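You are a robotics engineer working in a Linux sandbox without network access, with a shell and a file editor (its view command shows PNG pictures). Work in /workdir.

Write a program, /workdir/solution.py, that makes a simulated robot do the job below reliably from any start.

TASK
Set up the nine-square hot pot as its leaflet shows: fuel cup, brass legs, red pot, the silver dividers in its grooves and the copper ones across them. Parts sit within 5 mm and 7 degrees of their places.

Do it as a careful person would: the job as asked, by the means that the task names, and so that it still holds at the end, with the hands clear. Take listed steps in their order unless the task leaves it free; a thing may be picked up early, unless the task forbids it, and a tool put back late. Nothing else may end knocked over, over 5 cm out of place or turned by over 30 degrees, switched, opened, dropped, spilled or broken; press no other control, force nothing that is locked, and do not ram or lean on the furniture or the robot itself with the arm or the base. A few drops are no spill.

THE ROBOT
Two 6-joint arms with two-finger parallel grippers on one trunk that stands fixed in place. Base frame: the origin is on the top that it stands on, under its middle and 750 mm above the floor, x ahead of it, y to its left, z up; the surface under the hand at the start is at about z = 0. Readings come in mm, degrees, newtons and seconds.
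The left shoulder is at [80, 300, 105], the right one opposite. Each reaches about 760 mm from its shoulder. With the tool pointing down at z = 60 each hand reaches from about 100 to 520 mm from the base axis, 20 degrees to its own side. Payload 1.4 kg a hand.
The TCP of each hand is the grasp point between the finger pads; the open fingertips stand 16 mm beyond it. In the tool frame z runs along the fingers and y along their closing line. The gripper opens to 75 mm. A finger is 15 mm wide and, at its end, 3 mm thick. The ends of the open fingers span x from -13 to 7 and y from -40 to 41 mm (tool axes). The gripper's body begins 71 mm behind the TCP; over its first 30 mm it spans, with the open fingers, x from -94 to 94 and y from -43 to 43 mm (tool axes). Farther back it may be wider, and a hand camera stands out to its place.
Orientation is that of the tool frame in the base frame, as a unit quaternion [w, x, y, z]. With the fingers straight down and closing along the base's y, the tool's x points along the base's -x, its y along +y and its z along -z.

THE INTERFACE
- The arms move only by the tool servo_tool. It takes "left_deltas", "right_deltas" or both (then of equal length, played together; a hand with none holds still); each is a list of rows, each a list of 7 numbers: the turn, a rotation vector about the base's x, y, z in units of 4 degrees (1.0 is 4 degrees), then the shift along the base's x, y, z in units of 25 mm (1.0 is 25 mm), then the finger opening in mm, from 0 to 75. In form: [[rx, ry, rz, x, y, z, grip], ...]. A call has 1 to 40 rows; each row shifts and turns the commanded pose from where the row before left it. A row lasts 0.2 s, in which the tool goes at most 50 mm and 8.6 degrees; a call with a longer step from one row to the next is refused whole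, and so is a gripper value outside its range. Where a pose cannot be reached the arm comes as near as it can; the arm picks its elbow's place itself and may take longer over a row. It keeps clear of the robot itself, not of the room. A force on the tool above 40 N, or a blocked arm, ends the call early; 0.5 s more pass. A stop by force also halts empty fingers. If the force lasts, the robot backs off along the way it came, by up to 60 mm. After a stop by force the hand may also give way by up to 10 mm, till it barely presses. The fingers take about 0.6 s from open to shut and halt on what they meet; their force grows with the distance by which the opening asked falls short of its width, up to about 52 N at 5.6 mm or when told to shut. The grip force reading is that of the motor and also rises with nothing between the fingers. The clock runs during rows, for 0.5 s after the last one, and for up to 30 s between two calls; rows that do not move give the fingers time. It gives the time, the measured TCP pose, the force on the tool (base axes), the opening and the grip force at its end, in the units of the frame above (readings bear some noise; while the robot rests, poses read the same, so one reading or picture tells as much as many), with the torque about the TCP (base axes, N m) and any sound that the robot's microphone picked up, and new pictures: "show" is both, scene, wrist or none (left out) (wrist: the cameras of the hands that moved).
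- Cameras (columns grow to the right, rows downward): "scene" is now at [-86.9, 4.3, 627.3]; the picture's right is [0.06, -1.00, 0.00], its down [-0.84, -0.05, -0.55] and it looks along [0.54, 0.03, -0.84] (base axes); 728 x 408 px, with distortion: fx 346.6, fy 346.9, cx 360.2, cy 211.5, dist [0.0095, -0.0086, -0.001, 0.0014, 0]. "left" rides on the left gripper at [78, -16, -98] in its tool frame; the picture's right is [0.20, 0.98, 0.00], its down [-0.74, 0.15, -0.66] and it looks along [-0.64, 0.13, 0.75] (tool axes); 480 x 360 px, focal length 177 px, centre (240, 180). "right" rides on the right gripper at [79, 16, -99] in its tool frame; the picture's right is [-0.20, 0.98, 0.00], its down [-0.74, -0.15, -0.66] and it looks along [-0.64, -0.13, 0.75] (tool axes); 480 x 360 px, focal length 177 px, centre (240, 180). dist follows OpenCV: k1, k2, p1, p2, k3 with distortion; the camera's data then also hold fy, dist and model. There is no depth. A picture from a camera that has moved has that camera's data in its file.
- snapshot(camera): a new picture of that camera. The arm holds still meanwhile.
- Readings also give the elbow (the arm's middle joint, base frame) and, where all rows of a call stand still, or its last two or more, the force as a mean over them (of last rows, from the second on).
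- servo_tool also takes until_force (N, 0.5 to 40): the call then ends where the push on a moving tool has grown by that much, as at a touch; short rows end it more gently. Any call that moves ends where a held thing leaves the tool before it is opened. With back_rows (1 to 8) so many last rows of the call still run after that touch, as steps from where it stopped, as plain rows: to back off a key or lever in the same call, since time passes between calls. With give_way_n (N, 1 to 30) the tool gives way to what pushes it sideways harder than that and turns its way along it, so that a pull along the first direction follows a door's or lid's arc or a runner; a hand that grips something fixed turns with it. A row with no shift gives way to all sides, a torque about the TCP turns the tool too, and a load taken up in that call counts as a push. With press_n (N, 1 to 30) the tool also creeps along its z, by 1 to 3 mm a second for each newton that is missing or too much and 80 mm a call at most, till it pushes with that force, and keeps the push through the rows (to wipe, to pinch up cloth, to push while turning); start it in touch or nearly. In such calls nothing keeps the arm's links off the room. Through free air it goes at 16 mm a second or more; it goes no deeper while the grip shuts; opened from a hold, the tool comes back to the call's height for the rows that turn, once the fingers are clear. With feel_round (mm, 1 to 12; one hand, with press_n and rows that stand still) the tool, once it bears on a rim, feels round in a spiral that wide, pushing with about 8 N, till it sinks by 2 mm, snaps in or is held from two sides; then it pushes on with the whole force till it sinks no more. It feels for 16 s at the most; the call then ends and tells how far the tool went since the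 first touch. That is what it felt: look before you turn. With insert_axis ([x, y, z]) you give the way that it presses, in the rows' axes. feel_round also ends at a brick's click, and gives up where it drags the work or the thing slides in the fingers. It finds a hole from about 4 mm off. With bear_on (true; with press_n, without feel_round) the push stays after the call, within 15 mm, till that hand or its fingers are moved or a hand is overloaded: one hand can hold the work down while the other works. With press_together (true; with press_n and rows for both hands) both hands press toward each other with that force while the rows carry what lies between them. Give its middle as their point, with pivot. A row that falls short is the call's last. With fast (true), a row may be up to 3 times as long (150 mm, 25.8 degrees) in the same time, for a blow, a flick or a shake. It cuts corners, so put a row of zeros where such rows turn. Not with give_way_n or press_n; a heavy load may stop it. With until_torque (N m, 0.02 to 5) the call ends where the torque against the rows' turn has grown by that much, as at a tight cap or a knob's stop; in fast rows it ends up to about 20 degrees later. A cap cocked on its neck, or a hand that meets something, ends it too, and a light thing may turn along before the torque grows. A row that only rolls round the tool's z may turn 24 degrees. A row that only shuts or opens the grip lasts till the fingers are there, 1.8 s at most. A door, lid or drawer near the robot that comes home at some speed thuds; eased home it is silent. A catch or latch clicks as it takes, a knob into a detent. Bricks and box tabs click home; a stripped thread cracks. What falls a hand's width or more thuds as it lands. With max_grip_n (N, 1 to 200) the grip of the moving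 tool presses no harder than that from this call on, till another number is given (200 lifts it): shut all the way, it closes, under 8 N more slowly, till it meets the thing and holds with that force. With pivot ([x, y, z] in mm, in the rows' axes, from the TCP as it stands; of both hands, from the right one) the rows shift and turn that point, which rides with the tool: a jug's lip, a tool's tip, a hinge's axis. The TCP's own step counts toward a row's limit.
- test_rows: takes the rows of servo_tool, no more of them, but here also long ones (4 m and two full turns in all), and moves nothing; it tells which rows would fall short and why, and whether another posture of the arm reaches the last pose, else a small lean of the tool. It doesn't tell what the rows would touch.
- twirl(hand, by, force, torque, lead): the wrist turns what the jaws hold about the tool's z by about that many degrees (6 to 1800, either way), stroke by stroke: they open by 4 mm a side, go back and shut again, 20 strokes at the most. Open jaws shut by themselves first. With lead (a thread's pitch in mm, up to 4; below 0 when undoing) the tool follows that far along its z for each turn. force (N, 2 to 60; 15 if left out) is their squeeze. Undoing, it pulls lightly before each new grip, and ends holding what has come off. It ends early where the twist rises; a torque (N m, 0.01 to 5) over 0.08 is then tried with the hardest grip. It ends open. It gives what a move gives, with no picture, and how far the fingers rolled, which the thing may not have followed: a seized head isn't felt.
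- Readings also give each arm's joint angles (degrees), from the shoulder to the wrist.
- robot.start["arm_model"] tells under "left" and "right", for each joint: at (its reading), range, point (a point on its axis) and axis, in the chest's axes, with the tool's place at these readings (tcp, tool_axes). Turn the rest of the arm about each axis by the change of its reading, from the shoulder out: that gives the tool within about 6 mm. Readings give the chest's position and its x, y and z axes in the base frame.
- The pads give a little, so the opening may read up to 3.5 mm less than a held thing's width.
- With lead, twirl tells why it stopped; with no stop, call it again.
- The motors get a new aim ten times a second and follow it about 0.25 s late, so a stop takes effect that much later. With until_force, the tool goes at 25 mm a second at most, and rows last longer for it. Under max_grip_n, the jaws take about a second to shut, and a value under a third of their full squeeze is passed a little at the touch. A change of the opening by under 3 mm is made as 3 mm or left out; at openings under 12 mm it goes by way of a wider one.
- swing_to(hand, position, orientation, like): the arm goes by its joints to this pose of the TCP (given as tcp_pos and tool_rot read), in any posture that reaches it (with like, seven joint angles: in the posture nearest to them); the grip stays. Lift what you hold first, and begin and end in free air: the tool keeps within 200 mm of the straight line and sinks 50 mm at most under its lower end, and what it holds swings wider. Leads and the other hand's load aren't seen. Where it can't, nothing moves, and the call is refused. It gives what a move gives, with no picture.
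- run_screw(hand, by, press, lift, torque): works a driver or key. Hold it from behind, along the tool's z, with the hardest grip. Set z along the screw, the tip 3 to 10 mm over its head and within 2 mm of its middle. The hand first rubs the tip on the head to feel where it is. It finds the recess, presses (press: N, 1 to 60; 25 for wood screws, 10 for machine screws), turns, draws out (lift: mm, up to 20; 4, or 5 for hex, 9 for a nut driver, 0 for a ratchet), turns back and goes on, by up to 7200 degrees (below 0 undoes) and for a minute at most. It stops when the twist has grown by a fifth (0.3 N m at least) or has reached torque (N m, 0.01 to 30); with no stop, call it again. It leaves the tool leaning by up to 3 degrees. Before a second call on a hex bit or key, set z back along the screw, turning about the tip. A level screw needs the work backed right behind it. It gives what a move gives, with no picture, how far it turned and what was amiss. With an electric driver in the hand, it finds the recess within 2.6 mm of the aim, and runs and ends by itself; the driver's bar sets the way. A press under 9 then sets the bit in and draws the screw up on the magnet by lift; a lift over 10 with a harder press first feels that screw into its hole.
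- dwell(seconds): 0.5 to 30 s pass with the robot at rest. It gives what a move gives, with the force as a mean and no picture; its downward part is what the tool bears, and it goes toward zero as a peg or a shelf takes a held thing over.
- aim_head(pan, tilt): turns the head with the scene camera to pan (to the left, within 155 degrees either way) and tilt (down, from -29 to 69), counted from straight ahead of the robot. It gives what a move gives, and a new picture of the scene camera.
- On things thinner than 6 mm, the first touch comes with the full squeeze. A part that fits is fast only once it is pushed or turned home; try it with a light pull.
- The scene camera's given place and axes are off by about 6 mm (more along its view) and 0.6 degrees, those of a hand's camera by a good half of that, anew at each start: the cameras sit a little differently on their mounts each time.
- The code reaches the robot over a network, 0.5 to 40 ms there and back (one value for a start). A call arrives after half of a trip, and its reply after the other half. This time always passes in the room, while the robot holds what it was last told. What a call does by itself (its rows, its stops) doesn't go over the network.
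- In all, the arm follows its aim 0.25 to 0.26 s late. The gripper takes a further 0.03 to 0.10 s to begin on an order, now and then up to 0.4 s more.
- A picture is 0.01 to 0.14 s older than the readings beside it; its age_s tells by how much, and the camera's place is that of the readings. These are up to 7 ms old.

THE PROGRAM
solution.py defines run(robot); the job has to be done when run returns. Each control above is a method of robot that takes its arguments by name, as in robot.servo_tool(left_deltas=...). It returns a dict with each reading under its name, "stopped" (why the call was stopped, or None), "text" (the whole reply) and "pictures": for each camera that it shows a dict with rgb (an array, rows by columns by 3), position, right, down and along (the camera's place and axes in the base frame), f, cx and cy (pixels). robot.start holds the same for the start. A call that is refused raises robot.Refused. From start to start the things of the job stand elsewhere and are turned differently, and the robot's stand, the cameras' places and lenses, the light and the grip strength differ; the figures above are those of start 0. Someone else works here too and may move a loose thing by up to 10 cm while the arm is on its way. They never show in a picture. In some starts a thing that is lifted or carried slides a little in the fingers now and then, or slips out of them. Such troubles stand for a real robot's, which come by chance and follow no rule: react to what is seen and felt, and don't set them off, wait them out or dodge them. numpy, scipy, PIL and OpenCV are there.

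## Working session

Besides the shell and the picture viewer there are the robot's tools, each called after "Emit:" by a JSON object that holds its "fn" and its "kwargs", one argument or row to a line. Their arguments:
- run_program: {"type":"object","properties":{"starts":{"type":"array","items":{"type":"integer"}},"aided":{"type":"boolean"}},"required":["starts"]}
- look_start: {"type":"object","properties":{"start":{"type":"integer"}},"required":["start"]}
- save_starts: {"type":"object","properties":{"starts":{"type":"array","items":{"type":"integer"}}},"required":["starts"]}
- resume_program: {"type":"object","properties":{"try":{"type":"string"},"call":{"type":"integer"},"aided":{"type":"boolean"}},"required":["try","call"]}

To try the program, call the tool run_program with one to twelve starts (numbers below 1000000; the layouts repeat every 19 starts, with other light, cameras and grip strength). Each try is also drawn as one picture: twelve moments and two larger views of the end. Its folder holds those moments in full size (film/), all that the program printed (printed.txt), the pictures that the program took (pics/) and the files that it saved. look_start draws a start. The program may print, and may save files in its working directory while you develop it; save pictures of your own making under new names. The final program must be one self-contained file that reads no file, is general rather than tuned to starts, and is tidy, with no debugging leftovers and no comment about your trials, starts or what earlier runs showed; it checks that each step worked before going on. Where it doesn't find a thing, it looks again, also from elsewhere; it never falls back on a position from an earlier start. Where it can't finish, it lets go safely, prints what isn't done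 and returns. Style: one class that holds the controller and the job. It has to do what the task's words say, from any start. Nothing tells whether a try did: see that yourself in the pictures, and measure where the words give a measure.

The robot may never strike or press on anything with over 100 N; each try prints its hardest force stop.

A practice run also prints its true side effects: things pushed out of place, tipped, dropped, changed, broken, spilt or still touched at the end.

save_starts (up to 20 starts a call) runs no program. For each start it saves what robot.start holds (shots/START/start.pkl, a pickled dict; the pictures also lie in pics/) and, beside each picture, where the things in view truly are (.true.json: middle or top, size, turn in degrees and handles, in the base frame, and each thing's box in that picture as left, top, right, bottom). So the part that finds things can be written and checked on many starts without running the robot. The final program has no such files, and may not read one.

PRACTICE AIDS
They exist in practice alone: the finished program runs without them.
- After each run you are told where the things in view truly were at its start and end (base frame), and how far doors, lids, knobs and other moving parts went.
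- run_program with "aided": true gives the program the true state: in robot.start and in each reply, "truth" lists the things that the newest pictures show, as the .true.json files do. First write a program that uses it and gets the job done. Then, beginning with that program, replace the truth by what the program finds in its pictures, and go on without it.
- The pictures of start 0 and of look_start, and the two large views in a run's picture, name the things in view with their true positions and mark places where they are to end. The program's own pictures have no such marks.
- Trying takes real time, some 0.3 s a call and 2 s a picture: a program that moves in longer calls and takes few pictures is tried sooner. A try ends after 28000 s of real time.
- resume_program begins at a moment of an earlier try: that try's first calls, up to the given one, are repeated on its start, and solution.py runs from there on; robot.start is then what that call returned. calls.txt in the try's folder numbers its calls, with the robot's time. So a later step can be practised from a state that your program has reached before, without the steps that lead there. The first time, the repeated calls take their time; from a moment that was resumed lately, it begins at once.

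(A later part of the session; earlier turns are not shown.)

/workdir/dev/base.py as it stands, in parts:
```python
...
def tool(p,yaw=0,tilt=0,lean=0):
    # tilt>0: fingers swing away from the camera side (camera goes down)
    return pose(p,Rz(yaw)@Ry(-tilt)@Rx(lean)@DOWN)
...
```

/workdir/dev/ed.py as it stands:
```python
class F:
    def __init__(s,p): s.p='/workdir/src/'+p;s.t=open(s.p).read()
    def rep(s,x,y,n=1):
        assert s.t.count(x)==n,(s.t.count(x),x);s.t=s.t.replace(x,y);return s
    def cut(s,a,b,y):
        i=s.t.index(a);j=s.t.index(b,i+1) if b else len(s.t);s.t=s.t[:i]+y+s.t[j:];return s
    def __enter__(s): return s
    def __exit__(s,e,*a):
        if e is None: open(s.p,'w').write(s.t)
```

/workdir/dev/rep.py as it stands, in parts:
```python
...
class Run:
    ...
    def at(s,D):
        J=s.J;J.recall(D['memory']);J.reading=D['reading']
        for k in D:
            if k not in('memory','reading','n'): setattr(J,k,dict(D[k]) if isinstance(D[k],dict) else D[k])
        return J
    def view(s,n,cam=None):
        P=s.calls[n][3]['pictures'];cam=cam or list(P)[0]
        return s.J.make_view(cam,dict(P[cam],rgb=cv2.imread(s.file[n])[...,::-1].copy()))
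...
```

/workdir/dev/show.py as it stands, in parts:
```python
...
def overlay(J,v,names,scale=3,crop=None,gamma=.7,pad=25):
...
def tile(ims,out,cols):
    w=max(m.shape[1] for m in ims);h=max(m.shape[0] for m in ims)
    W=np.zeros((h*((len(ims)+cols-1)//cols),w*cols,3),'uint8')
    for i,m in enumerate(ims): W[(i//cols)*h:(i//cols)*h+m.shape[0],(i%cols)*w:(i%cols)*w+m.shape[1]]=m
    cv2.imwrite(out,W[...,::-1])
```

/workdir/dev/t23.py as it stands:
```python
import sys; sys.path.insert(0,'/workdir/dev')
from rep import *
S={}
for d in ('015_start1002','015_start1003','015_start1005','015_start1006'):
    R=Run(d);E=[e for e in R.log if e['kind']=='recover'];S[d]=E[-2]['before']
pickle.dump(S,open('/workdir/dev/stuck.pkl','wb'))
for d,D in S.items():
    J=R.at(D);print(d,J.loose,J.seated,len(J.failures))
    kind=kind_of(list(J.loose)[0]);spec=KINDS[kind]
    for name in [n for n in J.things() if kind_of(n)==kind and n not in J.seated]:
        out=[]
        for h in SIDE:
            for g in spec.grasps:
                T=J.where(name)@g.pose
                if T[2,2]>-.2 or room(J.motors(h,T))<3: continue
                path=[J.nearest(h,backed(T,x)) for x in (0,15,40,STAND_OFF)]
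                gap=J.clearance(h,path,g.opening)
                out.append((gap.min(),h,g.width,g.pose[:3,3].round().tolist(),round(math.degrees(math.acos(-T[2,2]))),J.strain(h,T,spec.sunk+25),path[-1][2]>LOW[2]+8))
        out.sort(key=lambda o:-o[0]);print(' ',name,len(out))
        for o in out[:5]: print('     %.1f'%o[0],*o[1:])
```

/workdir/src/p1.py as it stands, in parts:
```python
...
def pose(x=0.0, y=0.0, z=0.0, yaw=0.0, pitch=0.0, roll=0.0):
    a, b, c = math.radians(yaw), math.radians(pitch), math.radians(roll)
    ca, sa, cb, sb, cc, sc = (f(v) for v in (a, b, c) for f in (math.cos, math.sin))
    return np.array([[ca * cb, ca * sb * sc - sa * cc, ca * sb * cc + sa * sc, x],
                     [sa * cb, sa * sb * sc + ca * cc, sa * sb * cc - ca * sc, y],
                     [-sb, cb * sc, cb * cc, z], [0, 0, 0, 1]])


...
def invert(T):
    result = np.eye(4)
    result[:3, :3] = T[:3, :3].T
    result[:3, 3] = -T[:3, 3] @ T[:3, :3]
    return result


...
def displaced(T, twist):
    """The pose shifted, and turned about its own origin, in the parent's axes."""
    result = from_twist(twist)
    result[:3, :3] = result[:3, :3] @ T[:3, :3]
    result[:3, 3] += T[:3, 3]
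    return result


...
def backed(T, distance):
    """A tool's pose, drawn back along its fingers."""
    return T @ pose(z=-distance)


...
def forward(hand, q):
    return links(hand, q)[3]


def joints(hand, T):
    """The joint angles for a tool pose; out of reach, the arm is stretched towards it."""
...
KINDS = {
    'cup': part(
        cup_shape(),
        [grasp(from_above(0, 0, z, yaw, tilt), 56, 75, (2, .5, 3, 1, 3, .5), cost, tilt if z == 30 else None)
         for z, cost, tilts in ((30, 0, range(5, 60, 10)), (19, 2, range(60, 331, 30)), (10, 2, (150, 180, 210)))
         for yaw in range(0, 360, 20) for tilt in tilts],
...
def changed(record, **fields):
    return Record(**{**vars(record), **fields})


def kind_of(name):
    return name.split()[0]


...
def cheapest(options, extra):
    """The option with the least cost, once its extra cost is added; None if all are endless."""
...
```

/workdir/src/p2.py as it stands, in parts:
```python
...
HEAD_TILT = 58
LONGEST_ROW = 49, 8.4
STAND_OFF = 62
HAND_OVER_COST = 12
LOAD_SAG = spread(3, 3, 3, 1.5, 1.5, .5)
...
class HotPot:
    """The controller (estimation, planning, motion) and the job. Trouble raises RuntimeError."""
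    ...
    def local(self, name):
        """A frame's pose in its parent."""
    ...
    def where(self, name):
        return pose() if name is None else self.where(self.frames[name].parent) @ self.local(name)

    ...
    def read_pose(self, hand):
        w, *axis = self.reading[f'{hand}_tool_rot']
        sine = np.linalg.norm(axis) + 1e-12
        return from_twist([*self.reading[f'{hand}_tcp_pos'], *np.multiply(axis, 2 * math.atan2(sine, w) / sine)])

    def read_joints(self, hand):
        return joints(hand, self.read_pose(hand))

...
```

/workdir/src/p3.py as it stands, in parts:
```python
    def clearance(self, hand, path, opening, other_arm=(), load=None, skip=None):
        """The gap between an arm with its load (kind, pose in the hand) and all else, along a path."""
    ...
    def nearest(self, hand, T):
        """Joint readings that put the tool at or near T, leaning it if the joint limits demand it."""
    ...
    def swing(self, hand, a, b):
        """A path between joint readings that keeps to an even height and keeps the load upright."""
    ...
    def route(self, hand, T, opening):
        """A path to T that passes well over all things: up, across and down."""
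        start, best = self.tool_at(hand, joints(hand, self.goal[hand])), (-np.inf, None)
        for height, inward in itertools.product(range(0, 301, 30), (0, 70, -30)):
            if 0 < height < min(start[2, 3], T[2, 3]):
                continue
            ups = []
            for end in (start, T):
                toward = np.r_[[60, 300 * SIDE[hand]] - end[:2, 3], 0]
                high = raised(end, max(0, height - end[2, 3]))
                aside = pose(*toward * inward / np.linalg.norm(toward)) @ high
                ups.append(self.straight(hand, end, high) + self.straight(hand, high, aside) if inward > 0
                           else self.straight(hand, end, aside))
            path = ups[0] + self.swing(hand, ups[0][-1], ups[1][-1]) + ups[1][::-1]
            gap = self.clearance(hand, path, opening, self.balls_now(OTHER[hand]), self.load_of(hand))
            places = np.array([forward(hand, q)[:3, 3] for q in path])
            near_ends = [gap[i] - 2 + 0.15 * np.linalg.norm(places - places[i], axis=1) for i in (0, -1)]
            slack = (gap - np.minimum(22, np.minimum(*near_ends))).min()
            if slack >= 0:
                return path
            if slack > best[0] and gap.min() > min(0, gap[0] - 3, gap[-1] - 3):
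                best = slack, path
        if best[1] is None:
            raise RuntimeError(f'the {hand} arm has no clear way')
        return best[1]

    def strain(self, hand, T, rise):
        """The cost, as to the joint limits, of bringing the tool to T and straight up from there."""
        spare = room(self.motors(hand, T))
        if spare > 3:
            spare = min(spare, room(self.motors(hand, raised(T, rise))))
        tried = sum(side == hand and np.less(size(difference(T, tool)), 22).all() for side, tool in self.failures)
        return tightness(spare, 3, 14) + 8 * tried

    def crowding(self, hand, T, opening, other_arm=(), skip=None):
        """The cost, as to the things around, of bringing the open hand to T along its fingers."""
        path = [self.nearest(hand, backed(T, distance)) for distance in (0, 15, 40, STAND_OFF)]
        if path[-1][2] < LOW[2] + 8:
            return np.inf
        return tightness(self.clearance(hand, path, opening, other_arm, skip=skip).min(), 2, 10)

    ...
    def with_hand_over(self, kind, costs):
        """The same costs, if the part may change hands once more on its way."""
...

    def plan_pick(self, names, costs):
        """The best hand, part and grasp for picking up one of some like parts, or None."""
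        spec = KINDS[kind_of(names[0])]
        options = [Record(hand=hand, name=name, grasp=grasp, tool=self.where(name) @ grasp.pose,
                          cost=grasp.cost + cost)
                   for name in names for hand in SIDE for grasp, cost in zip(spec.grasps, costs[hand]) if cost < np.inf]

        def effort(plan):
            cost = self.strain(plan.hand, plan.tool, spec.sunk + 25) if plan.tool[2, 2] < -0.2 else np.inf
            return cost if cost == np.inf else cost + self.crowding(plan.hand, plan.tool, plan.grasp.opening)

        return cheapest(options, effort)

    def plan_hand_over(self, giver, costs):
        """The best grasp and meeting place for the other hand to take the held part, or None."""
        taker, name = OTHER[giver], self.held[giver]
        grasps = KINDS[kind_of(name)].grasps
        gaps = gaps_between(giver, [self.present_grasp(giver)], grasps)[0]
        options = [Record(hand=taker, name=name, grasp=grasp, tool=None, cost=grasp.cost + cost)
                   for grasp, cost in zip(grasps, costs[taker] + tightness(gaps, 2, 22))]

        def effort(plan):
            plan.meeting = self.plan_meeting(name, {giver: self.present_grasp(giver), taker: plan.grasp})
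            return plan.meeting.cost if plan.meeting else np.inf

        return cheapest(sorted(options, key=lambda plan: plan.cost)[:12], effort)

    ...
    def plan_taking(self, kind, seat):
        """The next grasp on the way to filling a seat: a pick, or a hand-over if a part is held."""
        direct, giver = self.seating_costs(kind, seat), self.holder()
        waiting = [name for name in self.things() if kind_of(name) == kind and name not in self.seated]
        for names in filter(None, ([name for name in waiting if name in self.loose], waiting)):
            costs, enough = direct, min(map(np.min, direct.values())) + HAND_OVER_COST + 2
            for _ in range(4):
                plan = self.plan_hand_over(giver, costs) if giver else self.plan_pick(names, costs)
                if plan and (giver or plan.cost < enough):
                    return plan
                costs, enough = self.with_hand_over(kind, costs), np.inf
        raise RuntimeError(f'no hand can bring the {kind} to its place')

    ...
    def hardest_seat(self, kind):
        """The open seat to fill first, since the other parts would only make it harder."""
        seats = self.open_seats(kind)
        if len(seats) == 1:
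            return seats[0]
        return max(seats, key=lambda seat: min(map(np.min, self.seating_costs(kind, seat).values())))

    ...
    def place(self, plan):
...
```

```bash
cd /workdir && ls runs | tail -20 && ls runs/015_start1002 runs/015_start1002/film | head -40 && cat dev/show.py && python dev/t23.py
```

```text
013_start32
013_start33
013_start34
013_start35
013_start36
013_start37
014_start21
014_start24
014_start38
014_start39
014_start40
014_start41
014_start42
014_start43
015_start1001
015_start1002
015_start1003
015_start1004
015_start1005
015_start1006
runs/015_start1002:
calls.txt
film
film.png
log.pkl
pics
printed.txt
solution.py
trace.txt

runs/015_start1002/film:
00_0s.png
01_260s.png
02_850s.png
03_1217s.png
04_1452s.png
05_1691s.png
06_1925s.png
07_2045s.png
08_2264s.png
09_2394s.png
10_2615s.png
11_2745s.png
# drawing helpers for the solution's views; exec after the solution
def overlay(J,v,names,scale=3,crop=None,gamma=.7,pad=25):
    im=(255*(v.rgb/255.)**gamma).astype('uint8');im=cv2.resize(im,None,fx=scale,fy=scale,interpolation=cv2.INTER_CUBIC);ov=im.copy();allU=[]
    for name in names:
        E=J.visible(v,name,J.things())[0] if isinstance(name,str) else name[1]
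        if not isinstance(name,str): name=name[0]
        if not len(E): continue
        T=invert(J.where(v.camera+' camera'))@J.where(name);U=project(v,apply(T,E));allU.append(U.reshape(-1,2))
        o,c,w,_=scan(v,T,E,4);m,t=nearest_edges(o,c,v.floor,.7);ok=(t>0)&(abs(m)<.8)
        for (a,b),k in zip(U,ok):
            a,b=a*.8+b*.2,a*.2+b*.8
            cv2.line(ov,tuple(int(x) for x in ((a+.5)*scale-.5)*8),tuple(int(x) for x in ((b+.5)*scale-.5)*8),(0,255,0) if k else (255,0,255),1,cv2.LINE_AA,3)
    im=cv2.addWeighted(im,.25,ov,.75,0)
    if crop=='auto':
        if not allU: return im
        U=np.concatenate(allU);crop=[*np.maximum(U.min(0)-pad,0).astype(int),*(U.max(0)+pad).astype(int)]
    if crop: im=im[crop[1]*scale:crop[3]*scale,crop[0]*scale:crop[2]*scale]
    return im
def tile(ims,out,cols):
    w=max(m.shape[1] for m in ims);h=max(m.shape[0] for m in ims)
    W=np.zeros((h*((len(ims)+cols-1)//cols),w*cols,3),'uint8')
    for i,m in enumerate(ims): W[(i//cols)*h:(i//cols)*h+m.shape[0],(i%cols)*w:(i%cols)*w+m.shape[1]]=m
    cv2.imwrite(out,W[...,::-1])
015_start1002 {'silver 2'} {'cup': 0, 'leg 2': 0, 'leg 4': 1, 'leg 1': 2, 'leg 3': 3, 'pot': 0, 'silver 1': 0} 0
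  silver 2 44
     -4.9 right 52 [-4.0, -18.0, 26.0] 12 0.0 True
     -4.9 right 52 [-4.0, -10.0, 26.0] 12 0.0 True
     -5.0 right 52 [-4.0, -17.0, 26.0] 25 0.0 True
     -5.2 right 52 [-4.0, -9.0, 26.0] 25 0.0 True
     -6.1 right 52 [-52.0, -18.0, 26.0] 0 2.1638409122538835 True
015_start1003 {'leg 1'} {'cup': 0, 'leg 2': 0, 'leg 4': 1, 'leg 3': 2} 0
  leg 1 96
     1.3 right 7 [29.0, -0.0, 62.0] 46 inf True
     -2.0 right 7 [22.0, 0.0, 65.0] 56 inf True
     -2.2 left 7 [25.0, 0.0, 60.0] 52 0.0 True
     -2.2 left 7 [26.0, -0.0, 60.0] 43 0.0 True
     -2.9 left 7 [27.0, -0.0, 60.0] 36 inf True
015_start1005 {'leg 1', 'leg 2'} {'cup': 0, 'leg 4': 0} 1
  leg 1 120
     -2.1 right 7 [22.0, 0.0, 63.0] 5 0.0 True
     -2.3 right 7 [22.0, 0.0, 65.0] 30 0.0 True
     -2.5 right 7 [23.0, 0.0, 66.0] 45 0.0 True
     -2.6 right 7 [22.0, 0.0, 64.0] 15 0.0 True
     -3.2 right 7 [-3.0, 0.0, 48.0] 45 0.0 True
  leg 2 57
     -4.6 left 7 [-18.0, 0.0, 61.0] 67 0.0 True
     -6.7 left 7 [-2.0, 0.0, 55.0] 67 0.0 True
     -6.9 left 7 [-2.0, 0.0, 55.0] 62 0.0 True
     -7.0 right 7 [23.0, 0.0, 67.0] 50 inf True
     -7.1 left 7 [-2.0, 0.0, 43.0] 67 0.0 True
  leg 3 117
     -5.0 right 7 [30.0, -0.0, 64.0] 0 0.27465277645682085 True
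     -5.5 right 7 [22.0, 0.0, 63.0] 15 2.446338816080198 True
     -5.5 left 7 [-19.0, 0.0, 61.0] 45 0.0 True
     -5.5 right 7 [-13.0, -0.0, 62.0] 30 0.0 True
     -5.7 right 7 [22.0, 0.0, 64.0] 0 0.04823079308692844 True
015_start1006 {'silver 2'} {'cup': 0, 'leg 2': 0, 'leg 4': 1, 'leg 1': 2, 'leg 3': 3, 'pot': 0, 'silver 1': 1} 0
  silver 2 60
     -3.1 right 52 [-60.0, -18.0, 26.0] 12 0.0 True
     -3.1 right 52 [-52.0, -18.0, 26.0] 2 0.0 True
     -3.1 right 52 [-60.0, -18.0, 26.0] 2 0.0 True
     -3.2 right 52 [-52.0, -18.0, 26.0] 13 0.0 True
     -3.4 right 52 [-4.0, -18.0, 26.0] 12 0.0 True
```

```bash
cd /workdir && cat > dev/t24.py <<'E'
import sys; sys.path.insert(0,'/workdir/dev')
from rep import *
ims=[]
for d in ('015_start1002','015_start1003','015_start1005','015_start1006'):
    R=Run(d);D=pickle.load(open('/workdir/dev/stuck.pkl','rb'))[d];name=sorted(D['loose'])[0]
    F=[f for f in R.fits if f['name']==name and f['camera']!='scene' and f['r']['share']>.6 and f['before']['n']<=D['n']][-2:]
    for f in F:
        J=R.at(f['after']);v=R.view(f['pic']);ims.append(overlay(J,v,[name],2,(90,20,410,260)))
tile(ims,'/workdir/dev/a.png',2)
E
python dev/t24.py
```

```text
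(no output)
```

View /workdir/dev/a.png

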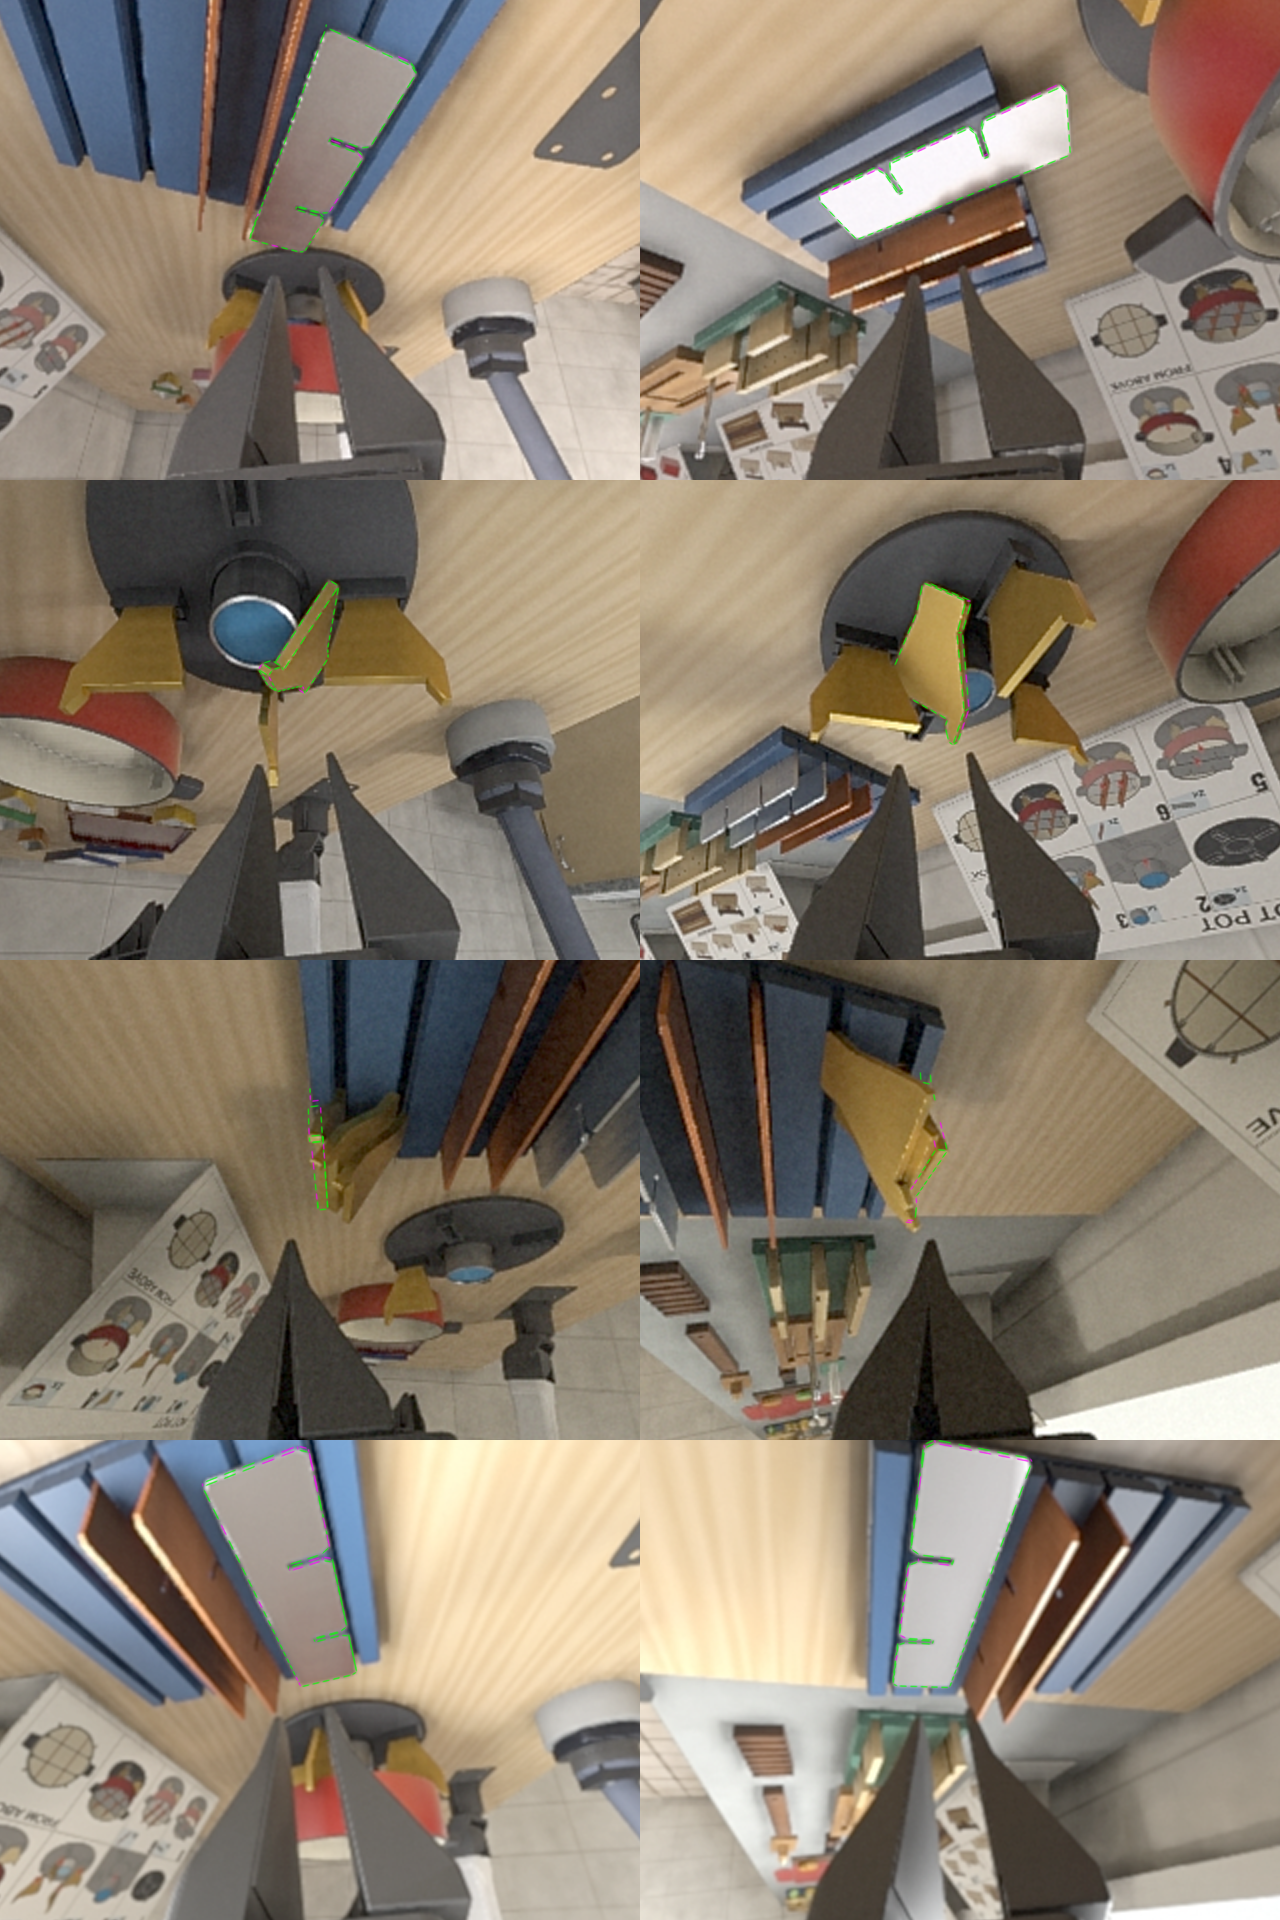

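```bash
cd /workdir && for f in $(grep -l -i "slipped" runs/*/trace.txt); do if ! grep -q "DROP" $f; then echo "== $f"; grep -v "^     " $f | grep -B5 -A2 -i "slipped" | head -12 | cut -c1-110; tail -2 $(dirname $f)/printed.txt | cut -c1-120; fi; done 2>/dev/null | head -120
```

```text
(no output)
```

```bash
cd /workdir && grep -l -i "slip" runs/*/printed.txt | head -40; echo; for d in runs/01[0-4]*; do t=$(grep -i "Trouble" $d/printed.txt | sort | uniq -c | tr '\n' ';' | cut -c1-200); [ -n "$t" ] && echo "$d $t $(grep -c 'set up' $d/printed.txt)"; done
```

```text
runs/011_start0/printed.txt
runs/011_start3/printed.txt
runs/011_start5/printed.txt
runs/011_start8/printed.txt
runs/015_start1001/printed.txt
runs/015_start1002/printed.txt
runs/015_start1003/printed.txt
runs/015_start1004/printed.txt
runs/015_start1005/printed.txt
runs/015_start1006/printed.txt

runs/011_start0       2 Trouble: a part has slipped out.;     12 Trouble: no hand can bring the leg to its place.; 0
runs/011_start3       2 Trouble: a part has slipped out.;      1 Trouble: the leg 3 is not where it was.; 1
runs/011_start5       2 Trouble: a part has slipped out.;     11 Trouble: no hand can bring the copper to its place.;      1 Trouble: the right arm stopped short: held back.; 0
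runs/011_start8       5 Trouble: a part has slipped out.;      7 Trouble: no hand can bring the silver to its place.;      1 Trouble: the leg 2 is not seen in its seat.;      1 Trouble: the right arm stopped short: s 0
runs/012_start20       1 Trouble: the silver 1 is not seen in its seat.; 1
runs/012_start21       1 Trouble: the leg 3 is not seen in its seat.;     13 Trouble: the rack is not where it was.; 0
runs/012_start22       1 Trouble: the leg 1 is not seen in its seat.; 1
runs/012_start23      14 Trouble: the left arm has no clear way.; 0
runs/012_start25       1 Trouble: the cup is not where it was.;      1 Trouble: the leg 2 is not seen in its seat.;      1 Trouble: the silver 2 is not seen in its seat.; 1
runs/012_start26       1 Trouble: the silver 1 is not seen in its seat.;      1 Trouble: the silver 2 is not seen in its seat.; 1
runs/012_start27       1 Trouble: the silver 1 is not seen in its seat.; 1
runs/012_start28       1 Trouble: the silver 2 is not seen in its seat.; 1
runs/013_start21       5 Trouble: the leg 3 does not go in.;      2 Trouble: the leg 3 is not seen in the hand.;      1 Trouble: the leg 4 does not go in.;      1 Trouble: the right arm stopped short: stopped in row 2 0
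runs/013_start34       1 Trouble: the left arm stopped short: stopped in row 7 (left hand): the held thing left the tool; the commanded pose is now the measured one.;      1 Trouble: the right arm stopped short: stopp 1
```

```bash
cd /workdir && for d in runs/0*; do if ! grep -q "DROP" $d/printed.txt 2>/dev/null; then if grep -q "left the tool" $d/calls.txt $d/printed.txt $d/trace.txt 2>/dev/null; then echo "== $d"; cat $d/trace.txt $d/printed.txt 2>/dev/null | grep -v "^     " | grep -m1 -B4 -A12 "left the tool" | cut -c1-130; fi; fi; done 2>/dev/null | head -120
```

```text
== runs/007_start15
#43 t=84 line_up <cup left>
#49 t=88 lower <cup left>
#58 t=101 pick <leg 2 right>
#69 t=120 place <leg 2 right>
   #70 STOPPED stopped in row 32 (right hand): the held thing left the tool; the commanded pose is now the measured one
#70 !! place: the right arm stopped short: stopped in row 32 (right hand): the held thing left the tool; the commanded pose is now
Traceback (most recent call last):
  File "solution.py", line 1224, in run
    J.run()
    ~~~~~^^
  File "solution.py", line 1130, in run
    self.place(plan)
    ~~~~~~~~~~^^^^^^
  File "solution.py", line 1207, in method
    return getattr(HotPot, name)(s, *a, **k)
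  File "solution.py", line 1107, in place
    self.travel(hand, self.tool_for(plan, spec.hover + 12))
== runs/010_start12
#320 t=578 release right
#323 t=582 review
#325 t=588 take <copper 1 right>
#334 t=604 place <copper 1 right>
   #335 STOPPED stopped in row 9 (right hand): the held thing left the tool; the commanded pose is now the measured one
#335 !! place: the right arm stopped short: stopped in row 9 (right hand): the held thing left the tool; the commanded pose is now
#335 t=606 recover
#336 t=610 lose copper 1
#336 t=610 review
#338 t=616 hunt copper 1
#351 !! hunt: lost
#351 !! review: lost
Traceback (most recent call last):
  File "solution.py", line 1502, in run
    J.run()
    ~~~~~^^
  File "solution.py", line 1384, in run
== runs/013_start21
#743 ! place: the leg 3 is not seen in the hand
#743 t=1068 recover
#744 t=1072 review
#746 t=1079 place <leg 3 right>
   #747 STOPPED stopped in row 21 (right hand): the held thing left the tool; the commanded pose is now the measured one
#747 ! place: the right arm stopped short: stopped in row 21 (right hand): the held thing left the tool; the commanded pose is now
#747 t=1085 recover
#748 t=1088 lose leg 3
#748 t=1088 review
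#750 t=1093 hunt leg 3
!! found leg 3 at [ 284. -120.   16.] tilt 84 true None tilt None  cpu 52
#757 t=1142 find []
#759 t=1164 take <leg 4 right>
#768 t=1182 place <leg 4 right>
#769 t=1189 line_up <leg 4 right>
#775 t=1194 lower <leg 4 right>
#783 t=1207 line_up <leg 4 right>
== runs/013_start34
#13 t=16 find ['plate', 'pot', 'cup', 'rack']
#31 t=65 review
#33 t=68 take <cup left>
#43 t=91 place <cup left>
   #44 STOPPED stopped in row 7 (left hand): the held thing left the tool; the commanded pose is now the measured one
#44 ! place: the left arm stopped short: stopped in row 7 (left hand): the held thing left the tool; the commanded pose is now the
#44 t=94 recover
#45 t=98 lose cup
#45 t=98 review
#47 t=103 find []
#48 t=103 take <cup left>
#62 t=130 place <cup left>
#63 t=135 line_up <cup left>
#68 t=138 lower <cup left>
#76 t=150 release left
#79 t=154 review
#81 t=159 take <leg 2 right>
```

```bash
cd /workdir && grep -v "^     " runs/015_start1002/trace.txt | grep -B14 -A8 "out of reach" | cut -c1-160 | head -60; grep -n "out of reach" runs/015_start1002/calls.txt | cut -c1-400 | head
```

```text
#220 t=474 release left
#223 t=478 review
#225 t=484 take <silver 2 right>
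#235 t=503 place <silver 2 right>
!! DROP silver 2 [ 269. -183.  176.]
#238 ! place: a part has slipped out
#238 t=510 recover
#239 t=514 lose silver 2
#239 t=514 review
#241 t=520 hunt silver 2
!! found silver 2 at [ 249. -180.   24.] tilt 90 true [249.0, -178.0, 24.0] tilt 90  cpu 89
#248 t=590 find []
#250 t=624 take <silver 1 right>
#259 t=647 take <silver 1 left>
#260 ! take: the right arm stopped short: out of reach
#260 t=653 recover
#261 t=656 lose silver 2
#262 t=663 review
#265 t=673 hunt silver 2
!! found silver 2 at [ 248. -180.   23.] tilt 90 true [248.0, -178.0, 24.0] tilt 90  cpu 82
#272 t=738 find []
#274 t=775 take <silver 1 left>
#285 t=802 release right
```

```bash
cd /workdir && cat > dev/t25.py <<'E'
import sys; sys.path.insert(0,'/workdir/dev')
from rep import *
R=Run('015_start1002')
c=R.calls[260];print(c[3]['text'][:900]);rows=np.array(list(c[2].values())[0]);print(len(rows))
E=[e for e in R.log if e['kind']=='take' and e['before']['n']==259][0];J=R.at(E['before']);p=E['a'][0]
print(J.read_joints('right'),J.read_joints('left'))
T=J.goal['right']
for r in rows:
    T=displaced(T,np.r_[r[3:6]*25,np.radians(r[:3]*4)]);print(joints('right',T),T[:3,3], np.abs(forward('right',joints('right',T))-T).max().round(2))
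E
python dev/t25.py
```

```text
t: 652.6
left_tcp_pos: [264.1, 471.1, 174.5]
left_tool_rot: [0.08, -0.339, 0.937, 0.031]
left_ft_force: [-0.3, 1.3, 0.7]
left_moment: [-0.01, 0.05, -0.04]
left_gripper_width: 27.7
left_finger_force: 0.0
left_joint angles: [-39.8, 0.3, 0.0, 92.1, 77.8, 90.2, 0.0]
left_elbow: [75.7, 314.1, 369.1]
right_tcp_pos: [121.6, -262.3, 138.9]
right_tool_rot: [0.26, -0.637, 0.723, 0.058]
right_ft_force: [0.5, -0.2, 0.6]
right_moment: [-0.06, 0.03, 0.05]
right_gripper_width: 2.3
right_finger_force: 55.3
right_joint angles: [30.1, -65.7, 0.0, 132.2, 84.8, 78.1, -49.5]
right_elbow: [-131.3, -411.0, 214.0]
right hand out of reach, approached as far as the arm can: row 15 (row 15: the arm would meet the robot's body; short by 7.0 mm and 2.0 degrees)
right joints allow a turn about the tool's z of: [20.0, 0.0]
chest position: [-0.1, 0.0, 105.2]
chest axes: [[1.0, 0.0, 0.0], [0.0, 1.0, 0.0], [0.0, 0.0, 1.0
38
[  0.6 -34.1 138.5  70.1  70.2 -80.7] [-39.8   0.3  92.1  77.8  90.2  -0.1]
[  1.  -33.9 137.7  71.1  70.3 -80.4] [ 199.6 -282.2   79.4] 0.0
[  1.  -33.9 136.6  72.1  70.3 -80.4] [ 199.6 -282.2   84. ] 0.0
[  1.  -33.9 134.9  73.7  70.3 -80.4] [ 199.7 -282.2   91.4] 0.0
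[  1.  -33.7 132.5  75.9  70.3 -80.4] [ 199.7 -282.2  101.4] 0.0
[  1.  -33.4 129.6  78.6  70.3 -80.4] [ 199.7 -282.2  113.9] 0.0
[  1.  -32.8 125.9  81.6  70.3 -80.4] [ 199.8 -282.2  128.6] 0.0
[  1.  -32.4 121.9  84.8  70.3 -80.4] [ 199.9 -282.1  145.4] 0.0
[  0.7 -38.2 123.1  85.5  70.2 -80.8] [ 189.2 -283.1  151. ] 0.0
[  0.2 -45.9 125.9  85.5  70.2 -81.3] [ 176.3 -284.3  151.4] 0.0
[ -0.4 -53.5 128.2  85.5  70.2 -81.9] [ 165.6 -285.2  151.7] 0.0
[ -0.9 -61.1 130.2  85.5  70.1 -82.4] [ 156.5 -286.   151.9] 0.0
[  1.9 -67.4 131.8  85.5  70.9 -79.4] [ 146.8 -283.5  149.9] 0.0
[ 16.8 -66.7 131.8  85.   75.9 -64.1] [ 135.9 -274.9  144.9] 0.0
[ 23.8 -65.6 132.   85.5  76.1 -55.6] [ 125.  -266.3  140. ] 0.0
[ 37.6 -64.8 132.   85.4  80.4 -41.3] [ 113.  -260.2  136.8] 0.0
[ 46.4 -63.8 132.2  85.5  81.5 -31.2] [ 101.  -254.2  133.7] 0.0
[ 69.4 -61.9 132.4  85.5  87.1  -6.2] [  76.  -246.4  130.3] 0.0
[ 92.8 -60.  132.6  85.5  92.6  19.2] [  50.4 -241.9  128.6] 0.0
[116.3 -58.1 132.8  85.5  98.3  44.7] [  23.3 -240.9  127.8] 0.0
[139.8 -56.2 133.   85.5 103.9  70.3] [  -5.7 -244.7  127.9] 0.0
[163.2 -54.3 133.2  85.5 109.5  95.6] [ -36.  -256.1  129.9] 0.0
[157.2 -52.  132.4  85.5 108.1  90.3] [ -31.7 -250.9  129.1] 0.0
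[138.3 -49.5 131.2  85.5 103.5  71.2] [ -10.9 -238.9  128.6] 0.0
[119.8 -47.  130.   85.5  99.1  52.7] [  10.5 -230.2  130.1] 0.0
[102.  -44.7 128.9  85.5  94.8  34.9] [  32.6 -224.4  132.6] 0.0
[ 85.1 -42.5 127.8  85.5  90.8  18. ] [  55.4 -221.4  135.3] 0.0
[ 69.1 -40.4 126.8  85.5  87.    2. ] [  78.8 -221.7  137.4] 0.0
[ 54.3 -38.4 125.9  85.5  83.4 -13. ] [ 102.  -225.6  138.9] 0.0
[ 40.6 -36.6 125.   85.5  80.1 -26.6] [ 124.1 -233.   139.7] 0.0
[ 28.4 -35.  124.2  85.5  77.2 -38.9] [ 144.  -243.3  140.2] 0.0
[ 17.6 -33.6 123.5  85.5  74.6 -49.7] [ 161.1 -255.5  140.4] 0.0
[  8.5 -32.4 123.   85.5  72.4 -58.8] [ 174.7 -268.3  140.6] 0.0
[  1.2 -31.4 122.5  85.5  70.6 -66.2] [ 184.9 -280.3  140.8] 0.0
[ -4.2 -30.7 122.2  85.5  69.4 -71.6] [ 191.8 -290.1  141.1] 0.0
[ -7.6 -30.3 121.9  85.5  68.6 -74.9] [ 195.8 -296.6  141.3] 0.0
[ -8.7 -30.1 121.9  85.5  68.3 -76.1] [ 197.1 -298.9  141.3] 0.0
[ -8.7 -30.1 121.9  85.5  68.3 -76.1] [ 197.1 -298.9  141.3] 0.0
[ -8.7 -30.1 121.9  85.5  68.3 -76.1] [ 197.1 -298.9  141.3] 0.0
```

```bash
cd /workdir && cat > dev/t26.py <<'E'
import sys,glob; sys.path.insert(0,'/workdir/dev')
from rep import *
for d in sorted(glob.glob('/workdir/runs/01[2-5]*')):
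    L=pickle.load(open(d+'/log.pkl','rb'));prev=None;m=[];
    for n,name,k,e in L['calls']:
        if name=='servo_tool' and prev:
            h='left' if 'left_deltas' in k else 'right';J=Record(reading=prev);T=HotPot.read_pose(J,h);Q=[]
            for r in np.array(k[h+'_deltas']):
                T=displaced(T,np.r_[r[3:6]*25,np.radians(r[:3]*4)]);Q.append(joints(h,T))
            Q=np.array(Q);m.append((Q[:,1].min(),Q[-1,1],np.abs(Q[:,0]).max(),n))
        if 'left_tcp_pos' in e: prev=e
    m=np.array(m);i=m[:,0].argmin();print(d[14:],m[i],m[:,1].min().round(),m[:,2].max().round(),(m[:,0]<-45).sum())
E
python dev/t26.py
```

```text
012_start19 [-47.7 -35.9  39.9 242. ] -36.0 68.0 1
012_start20 [-46.9 -34.9  40.  128. ] -43.0 90.0 1
012_start21 [-45.5 -45.5  49.9  30. ] -46.0 76.0 1
012_start22 [-46.9 -35.8  52.5 281. ] -36.0 79.0 1
012_start23 [-52.2 -52.2  46.   30. ] -52.0 67.0 2
012_start24 [-33.5 -33.5  35.7  30. ] -33.0 70.0 0
012_start25 [-43.3 -43.3  57.1  21. ] -43.0 77.0 0
012_start26 [-40.4   5.2  47.9 225. ] -38.0 67.0 0
012_start27 [-34.7 -20.6  23.  274. ] -32.0 77.0 0
012_start28 [-31.3 -31.3  53.3  17. ] -31.0 67.0 0
013_start21 [-45.4 -45.4  50.1  30. ] -45.0 76.0 1
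013_start23 [-52.1 -52.1  46.1  30. ] -52.0 69.0 2
013_start29 [-44.5 -44.5  37.   30. ] -44.0 72.0 0
013_start30 [-42.7 -35.   88.  312. ] -35.0 88.0 0
013_start31 [-47.1 -47.1  39.2  30. ] -47.0 68.0 2
013_start32 [-34.6  10.   37.2 262. ] -28.0 64.0 0
013_start33 [-32.  -32.   64.8  21. ] -32.0 74.0 0
013_start34 [-27.5 -27.5  46.6  30. ] -27.0 64.0 0
013_start35 [-32.3 -32.3  41.8  30. ] -32.0 72.0 0
013_start36 [-33.8 -33.8  62.7  21. ] -34.0 77.0 0
013_start37 [-36.1 -23.   39.8 231. ] -25.0 66.0 0
014_start21 [-45.5 -45.5  50.1  30. ] -45.0 76.0 1
014_start24 [-46.2 -46.2  62.  122. ] -46.0 70.0 2
014_start38 [-42.7 -32.3  51.6 283. ] -32.0 63.0 0
014_start39 [-66.8 -66.8  30.1 354. ] -67.0 74.0 4
014_start40 [-45.5 -45.5  50.1  30. ] -45.0 77.0 2
014_start41 [-41.6 -41.6  55.  294. ] -42.0 87.0 0
014_start42 [-51.6 -51.6  46.7  30. ] -52.0 78.0 2
014_start43 [-42.5 -42.5  39.8 306. ] -43.0 70.0 0
015_start1001 [-35.2 -35.2  43.   21. ] -35.0 59.0 0
015_start1002 [-67.2 -30.3 163.9 260. ] -34.0 164.0 3
015_start1003 [-27.6 -27.6  46.3  30. ] -28.0 81.0 0
015_start1004 [-43.8 -43.8  39.7 132. ] -44.0 78.0 0
015_start1005 [-34.2 -10.2 145.  131. ] -34.0 145.0 0
015_start1006 [-44.4 -31.3  40.2 299. ] -31.0 67.0 0
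```

```bash
cd /workdir && cp -r src bak/src_v5 && cat > /tmp/e.py <<'E'
import sys; sys.path.insert(0,'/workdir/dev')
from ed import F
with F('p3.py') as f:
    f.rep('''            path = ups[0] + self.swing(hand, ups[0][-1], ups[1][-1]) + ups[1][::-1]
''','''            path = ups[0] + self.swing(hand, ups[0][-1], ups[1][-1]) + ups[1][::-1]
            if np.abs(np.diff(path, axis=0))[:, 0].max() > LONGEST_SLEW:
                continue
''')
    f.rep('''    def crowding(self, hand, T, opening, other_arm=(), skip=None):''','''    def crowding(self, hand, T, opening, skip=None, least=2):''')
    f.rep('''self.clearance(hand, path, opening, other_arm, skip=skip).min(), 2, 10)''','''self.clearance(hand, path, opening, skip=skip).min(), least, 10)''')
    f.cut('''    def plan_pick(self, names, costs):''','''    def plan_hand_over(''','''    def plan_pick(self, names, costs, tight):
        """The best hand, part and grasp for picking up one of some like parts, or None.

        In a tight spot, the fingers open only just enough, and they may brush what is near.
        """
        spec = KINDS[kind_of(names[0])]
        grasps = [changed(grasp, opening=grasp.width + 7) if tight else grasp for grasp in spec.grasps]
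        options = [Record(hand=hand, name=name, grasp=grasp, tool=self.where(name) @ grasp.pose,
                          cost=grasp.cost + cost)
                   for name in names for hand in SIDE for grasp, cost in zip(grasps, costs[hand]) if cost < np.inf]
        least, weight = (-5, 5) if tight else (2, 1)

        def effort(plan):
            cost = self.strain(plan.hand, plan.tool, spec.sunk + 25) if plan.tool[2, 2] < -0.2 else np.inf
            if cost < np.inf:
                cost += weight * self.crowding(plan.hand, plan.tool, plan.grasp.opening, least=least)
            return cost

        return cheapest(options, effort)

''')
    f.cut('''        for names in filter(None, ([name for name in waiting if name in self.loose], waiting)):''','''        raise RuntimeError(f'no hand can bring''','''        fallen = [name for name in waiting if name in self.loose]
        for names, tight in [(fallen, False)] * bool(fallen) + [(waiting, False), (waiting, True)]:
            costs, enough = direct, min(map(np.min, direct.values())) + HAND_OVER_COST + 2
            for _ in range(4):
                plan = self.plan_hand_over(giver, costs) if giver else self.plan_pick(names, costs, tight)
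                if plan and (giver or plan.cost < enough):
                    return plan
                costs, enough = self.with_hand_over(kind, costs), np.inf
''')
with F('p2.py') as f:
    f.rep('''LONGEST_ROW = 49, 8.4
''','''LONGEST_ROW = 49, 8.4
LONGEST_SLEW = 14
''')
E
python /tmp/e.py && cat > dev/t27.py <<'E'
import sys,time; sys.path.insert(0,'/workdir/dev')
from rep import *
S=pickle.load(open('/workdir/dev/stuck.pkl','rb'))
for d,D in S.items():
    if sys.argv[1:] and d not in sys.argv[1:]: continue
    R=Run(d);J=R.at(D);kind=kind_of(list(J.loose)[0]);t=time.time()
    try:
        p=J.plan_taking(kind,J.hardest_seat(kind));g=p.grasp
        path=[J.nearest(p.hand,backed(p.tool,x)) for x in (0,15,40,STAND_OFF)]
        print(d,p.name,p.hand,'w',g.width,g.opening,g.pose[:3,3].round(),'cost %.1f'%p.cost,'gap',J.clearance(p.hand,path,g.opening),'lean',round(math.degrees(math.acos(-p.tool[2,2]))),'%.0fs'%(time.time()-t))
        print(len(J.route(p.hand,backed(p.tool,STAND_OFF),g.opening)))
    except RuntimeError as e: print(d,e,'%.0fs'%(time.time()-t))
R=Run('015_start1002')
E=[e for e in R.log if e['kind']=='take' and e['before']['n']==259][0];J=R.at(E['before']);p=E['a'][0]
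P=np.array(J.route('right',p['meeting'].place@invert(J.local(p['name'])),3));print(P.min(0),P.max(0))
E
python dev/t27.py
```

```text
015_start1002 silver 2 right w 52 59 [-52. -19.  26.] cost 39.7 gap [-3.7  0.6  6.6 28.1] lean 12 12s
30
015_start1003 leg 1 right w 7 14 [ 4. -0. 56.] cost 27.9 gap [-4.8 -4.7  3.5  6.5] lean 49 4s
36
015_start1005 no hand can bring the leg to its place 8s
015_start1006 silver 2 right w 52 59 [-52. -18.  26.] cost 34.2 gap [-2.   3.   8.8 30.7] lean 2 9s
24
[ -9.2 -64.1  96.3  16.3  61.3 -82.2] [ 43.8  11.  138.   85.5  79.  -68. ]
```

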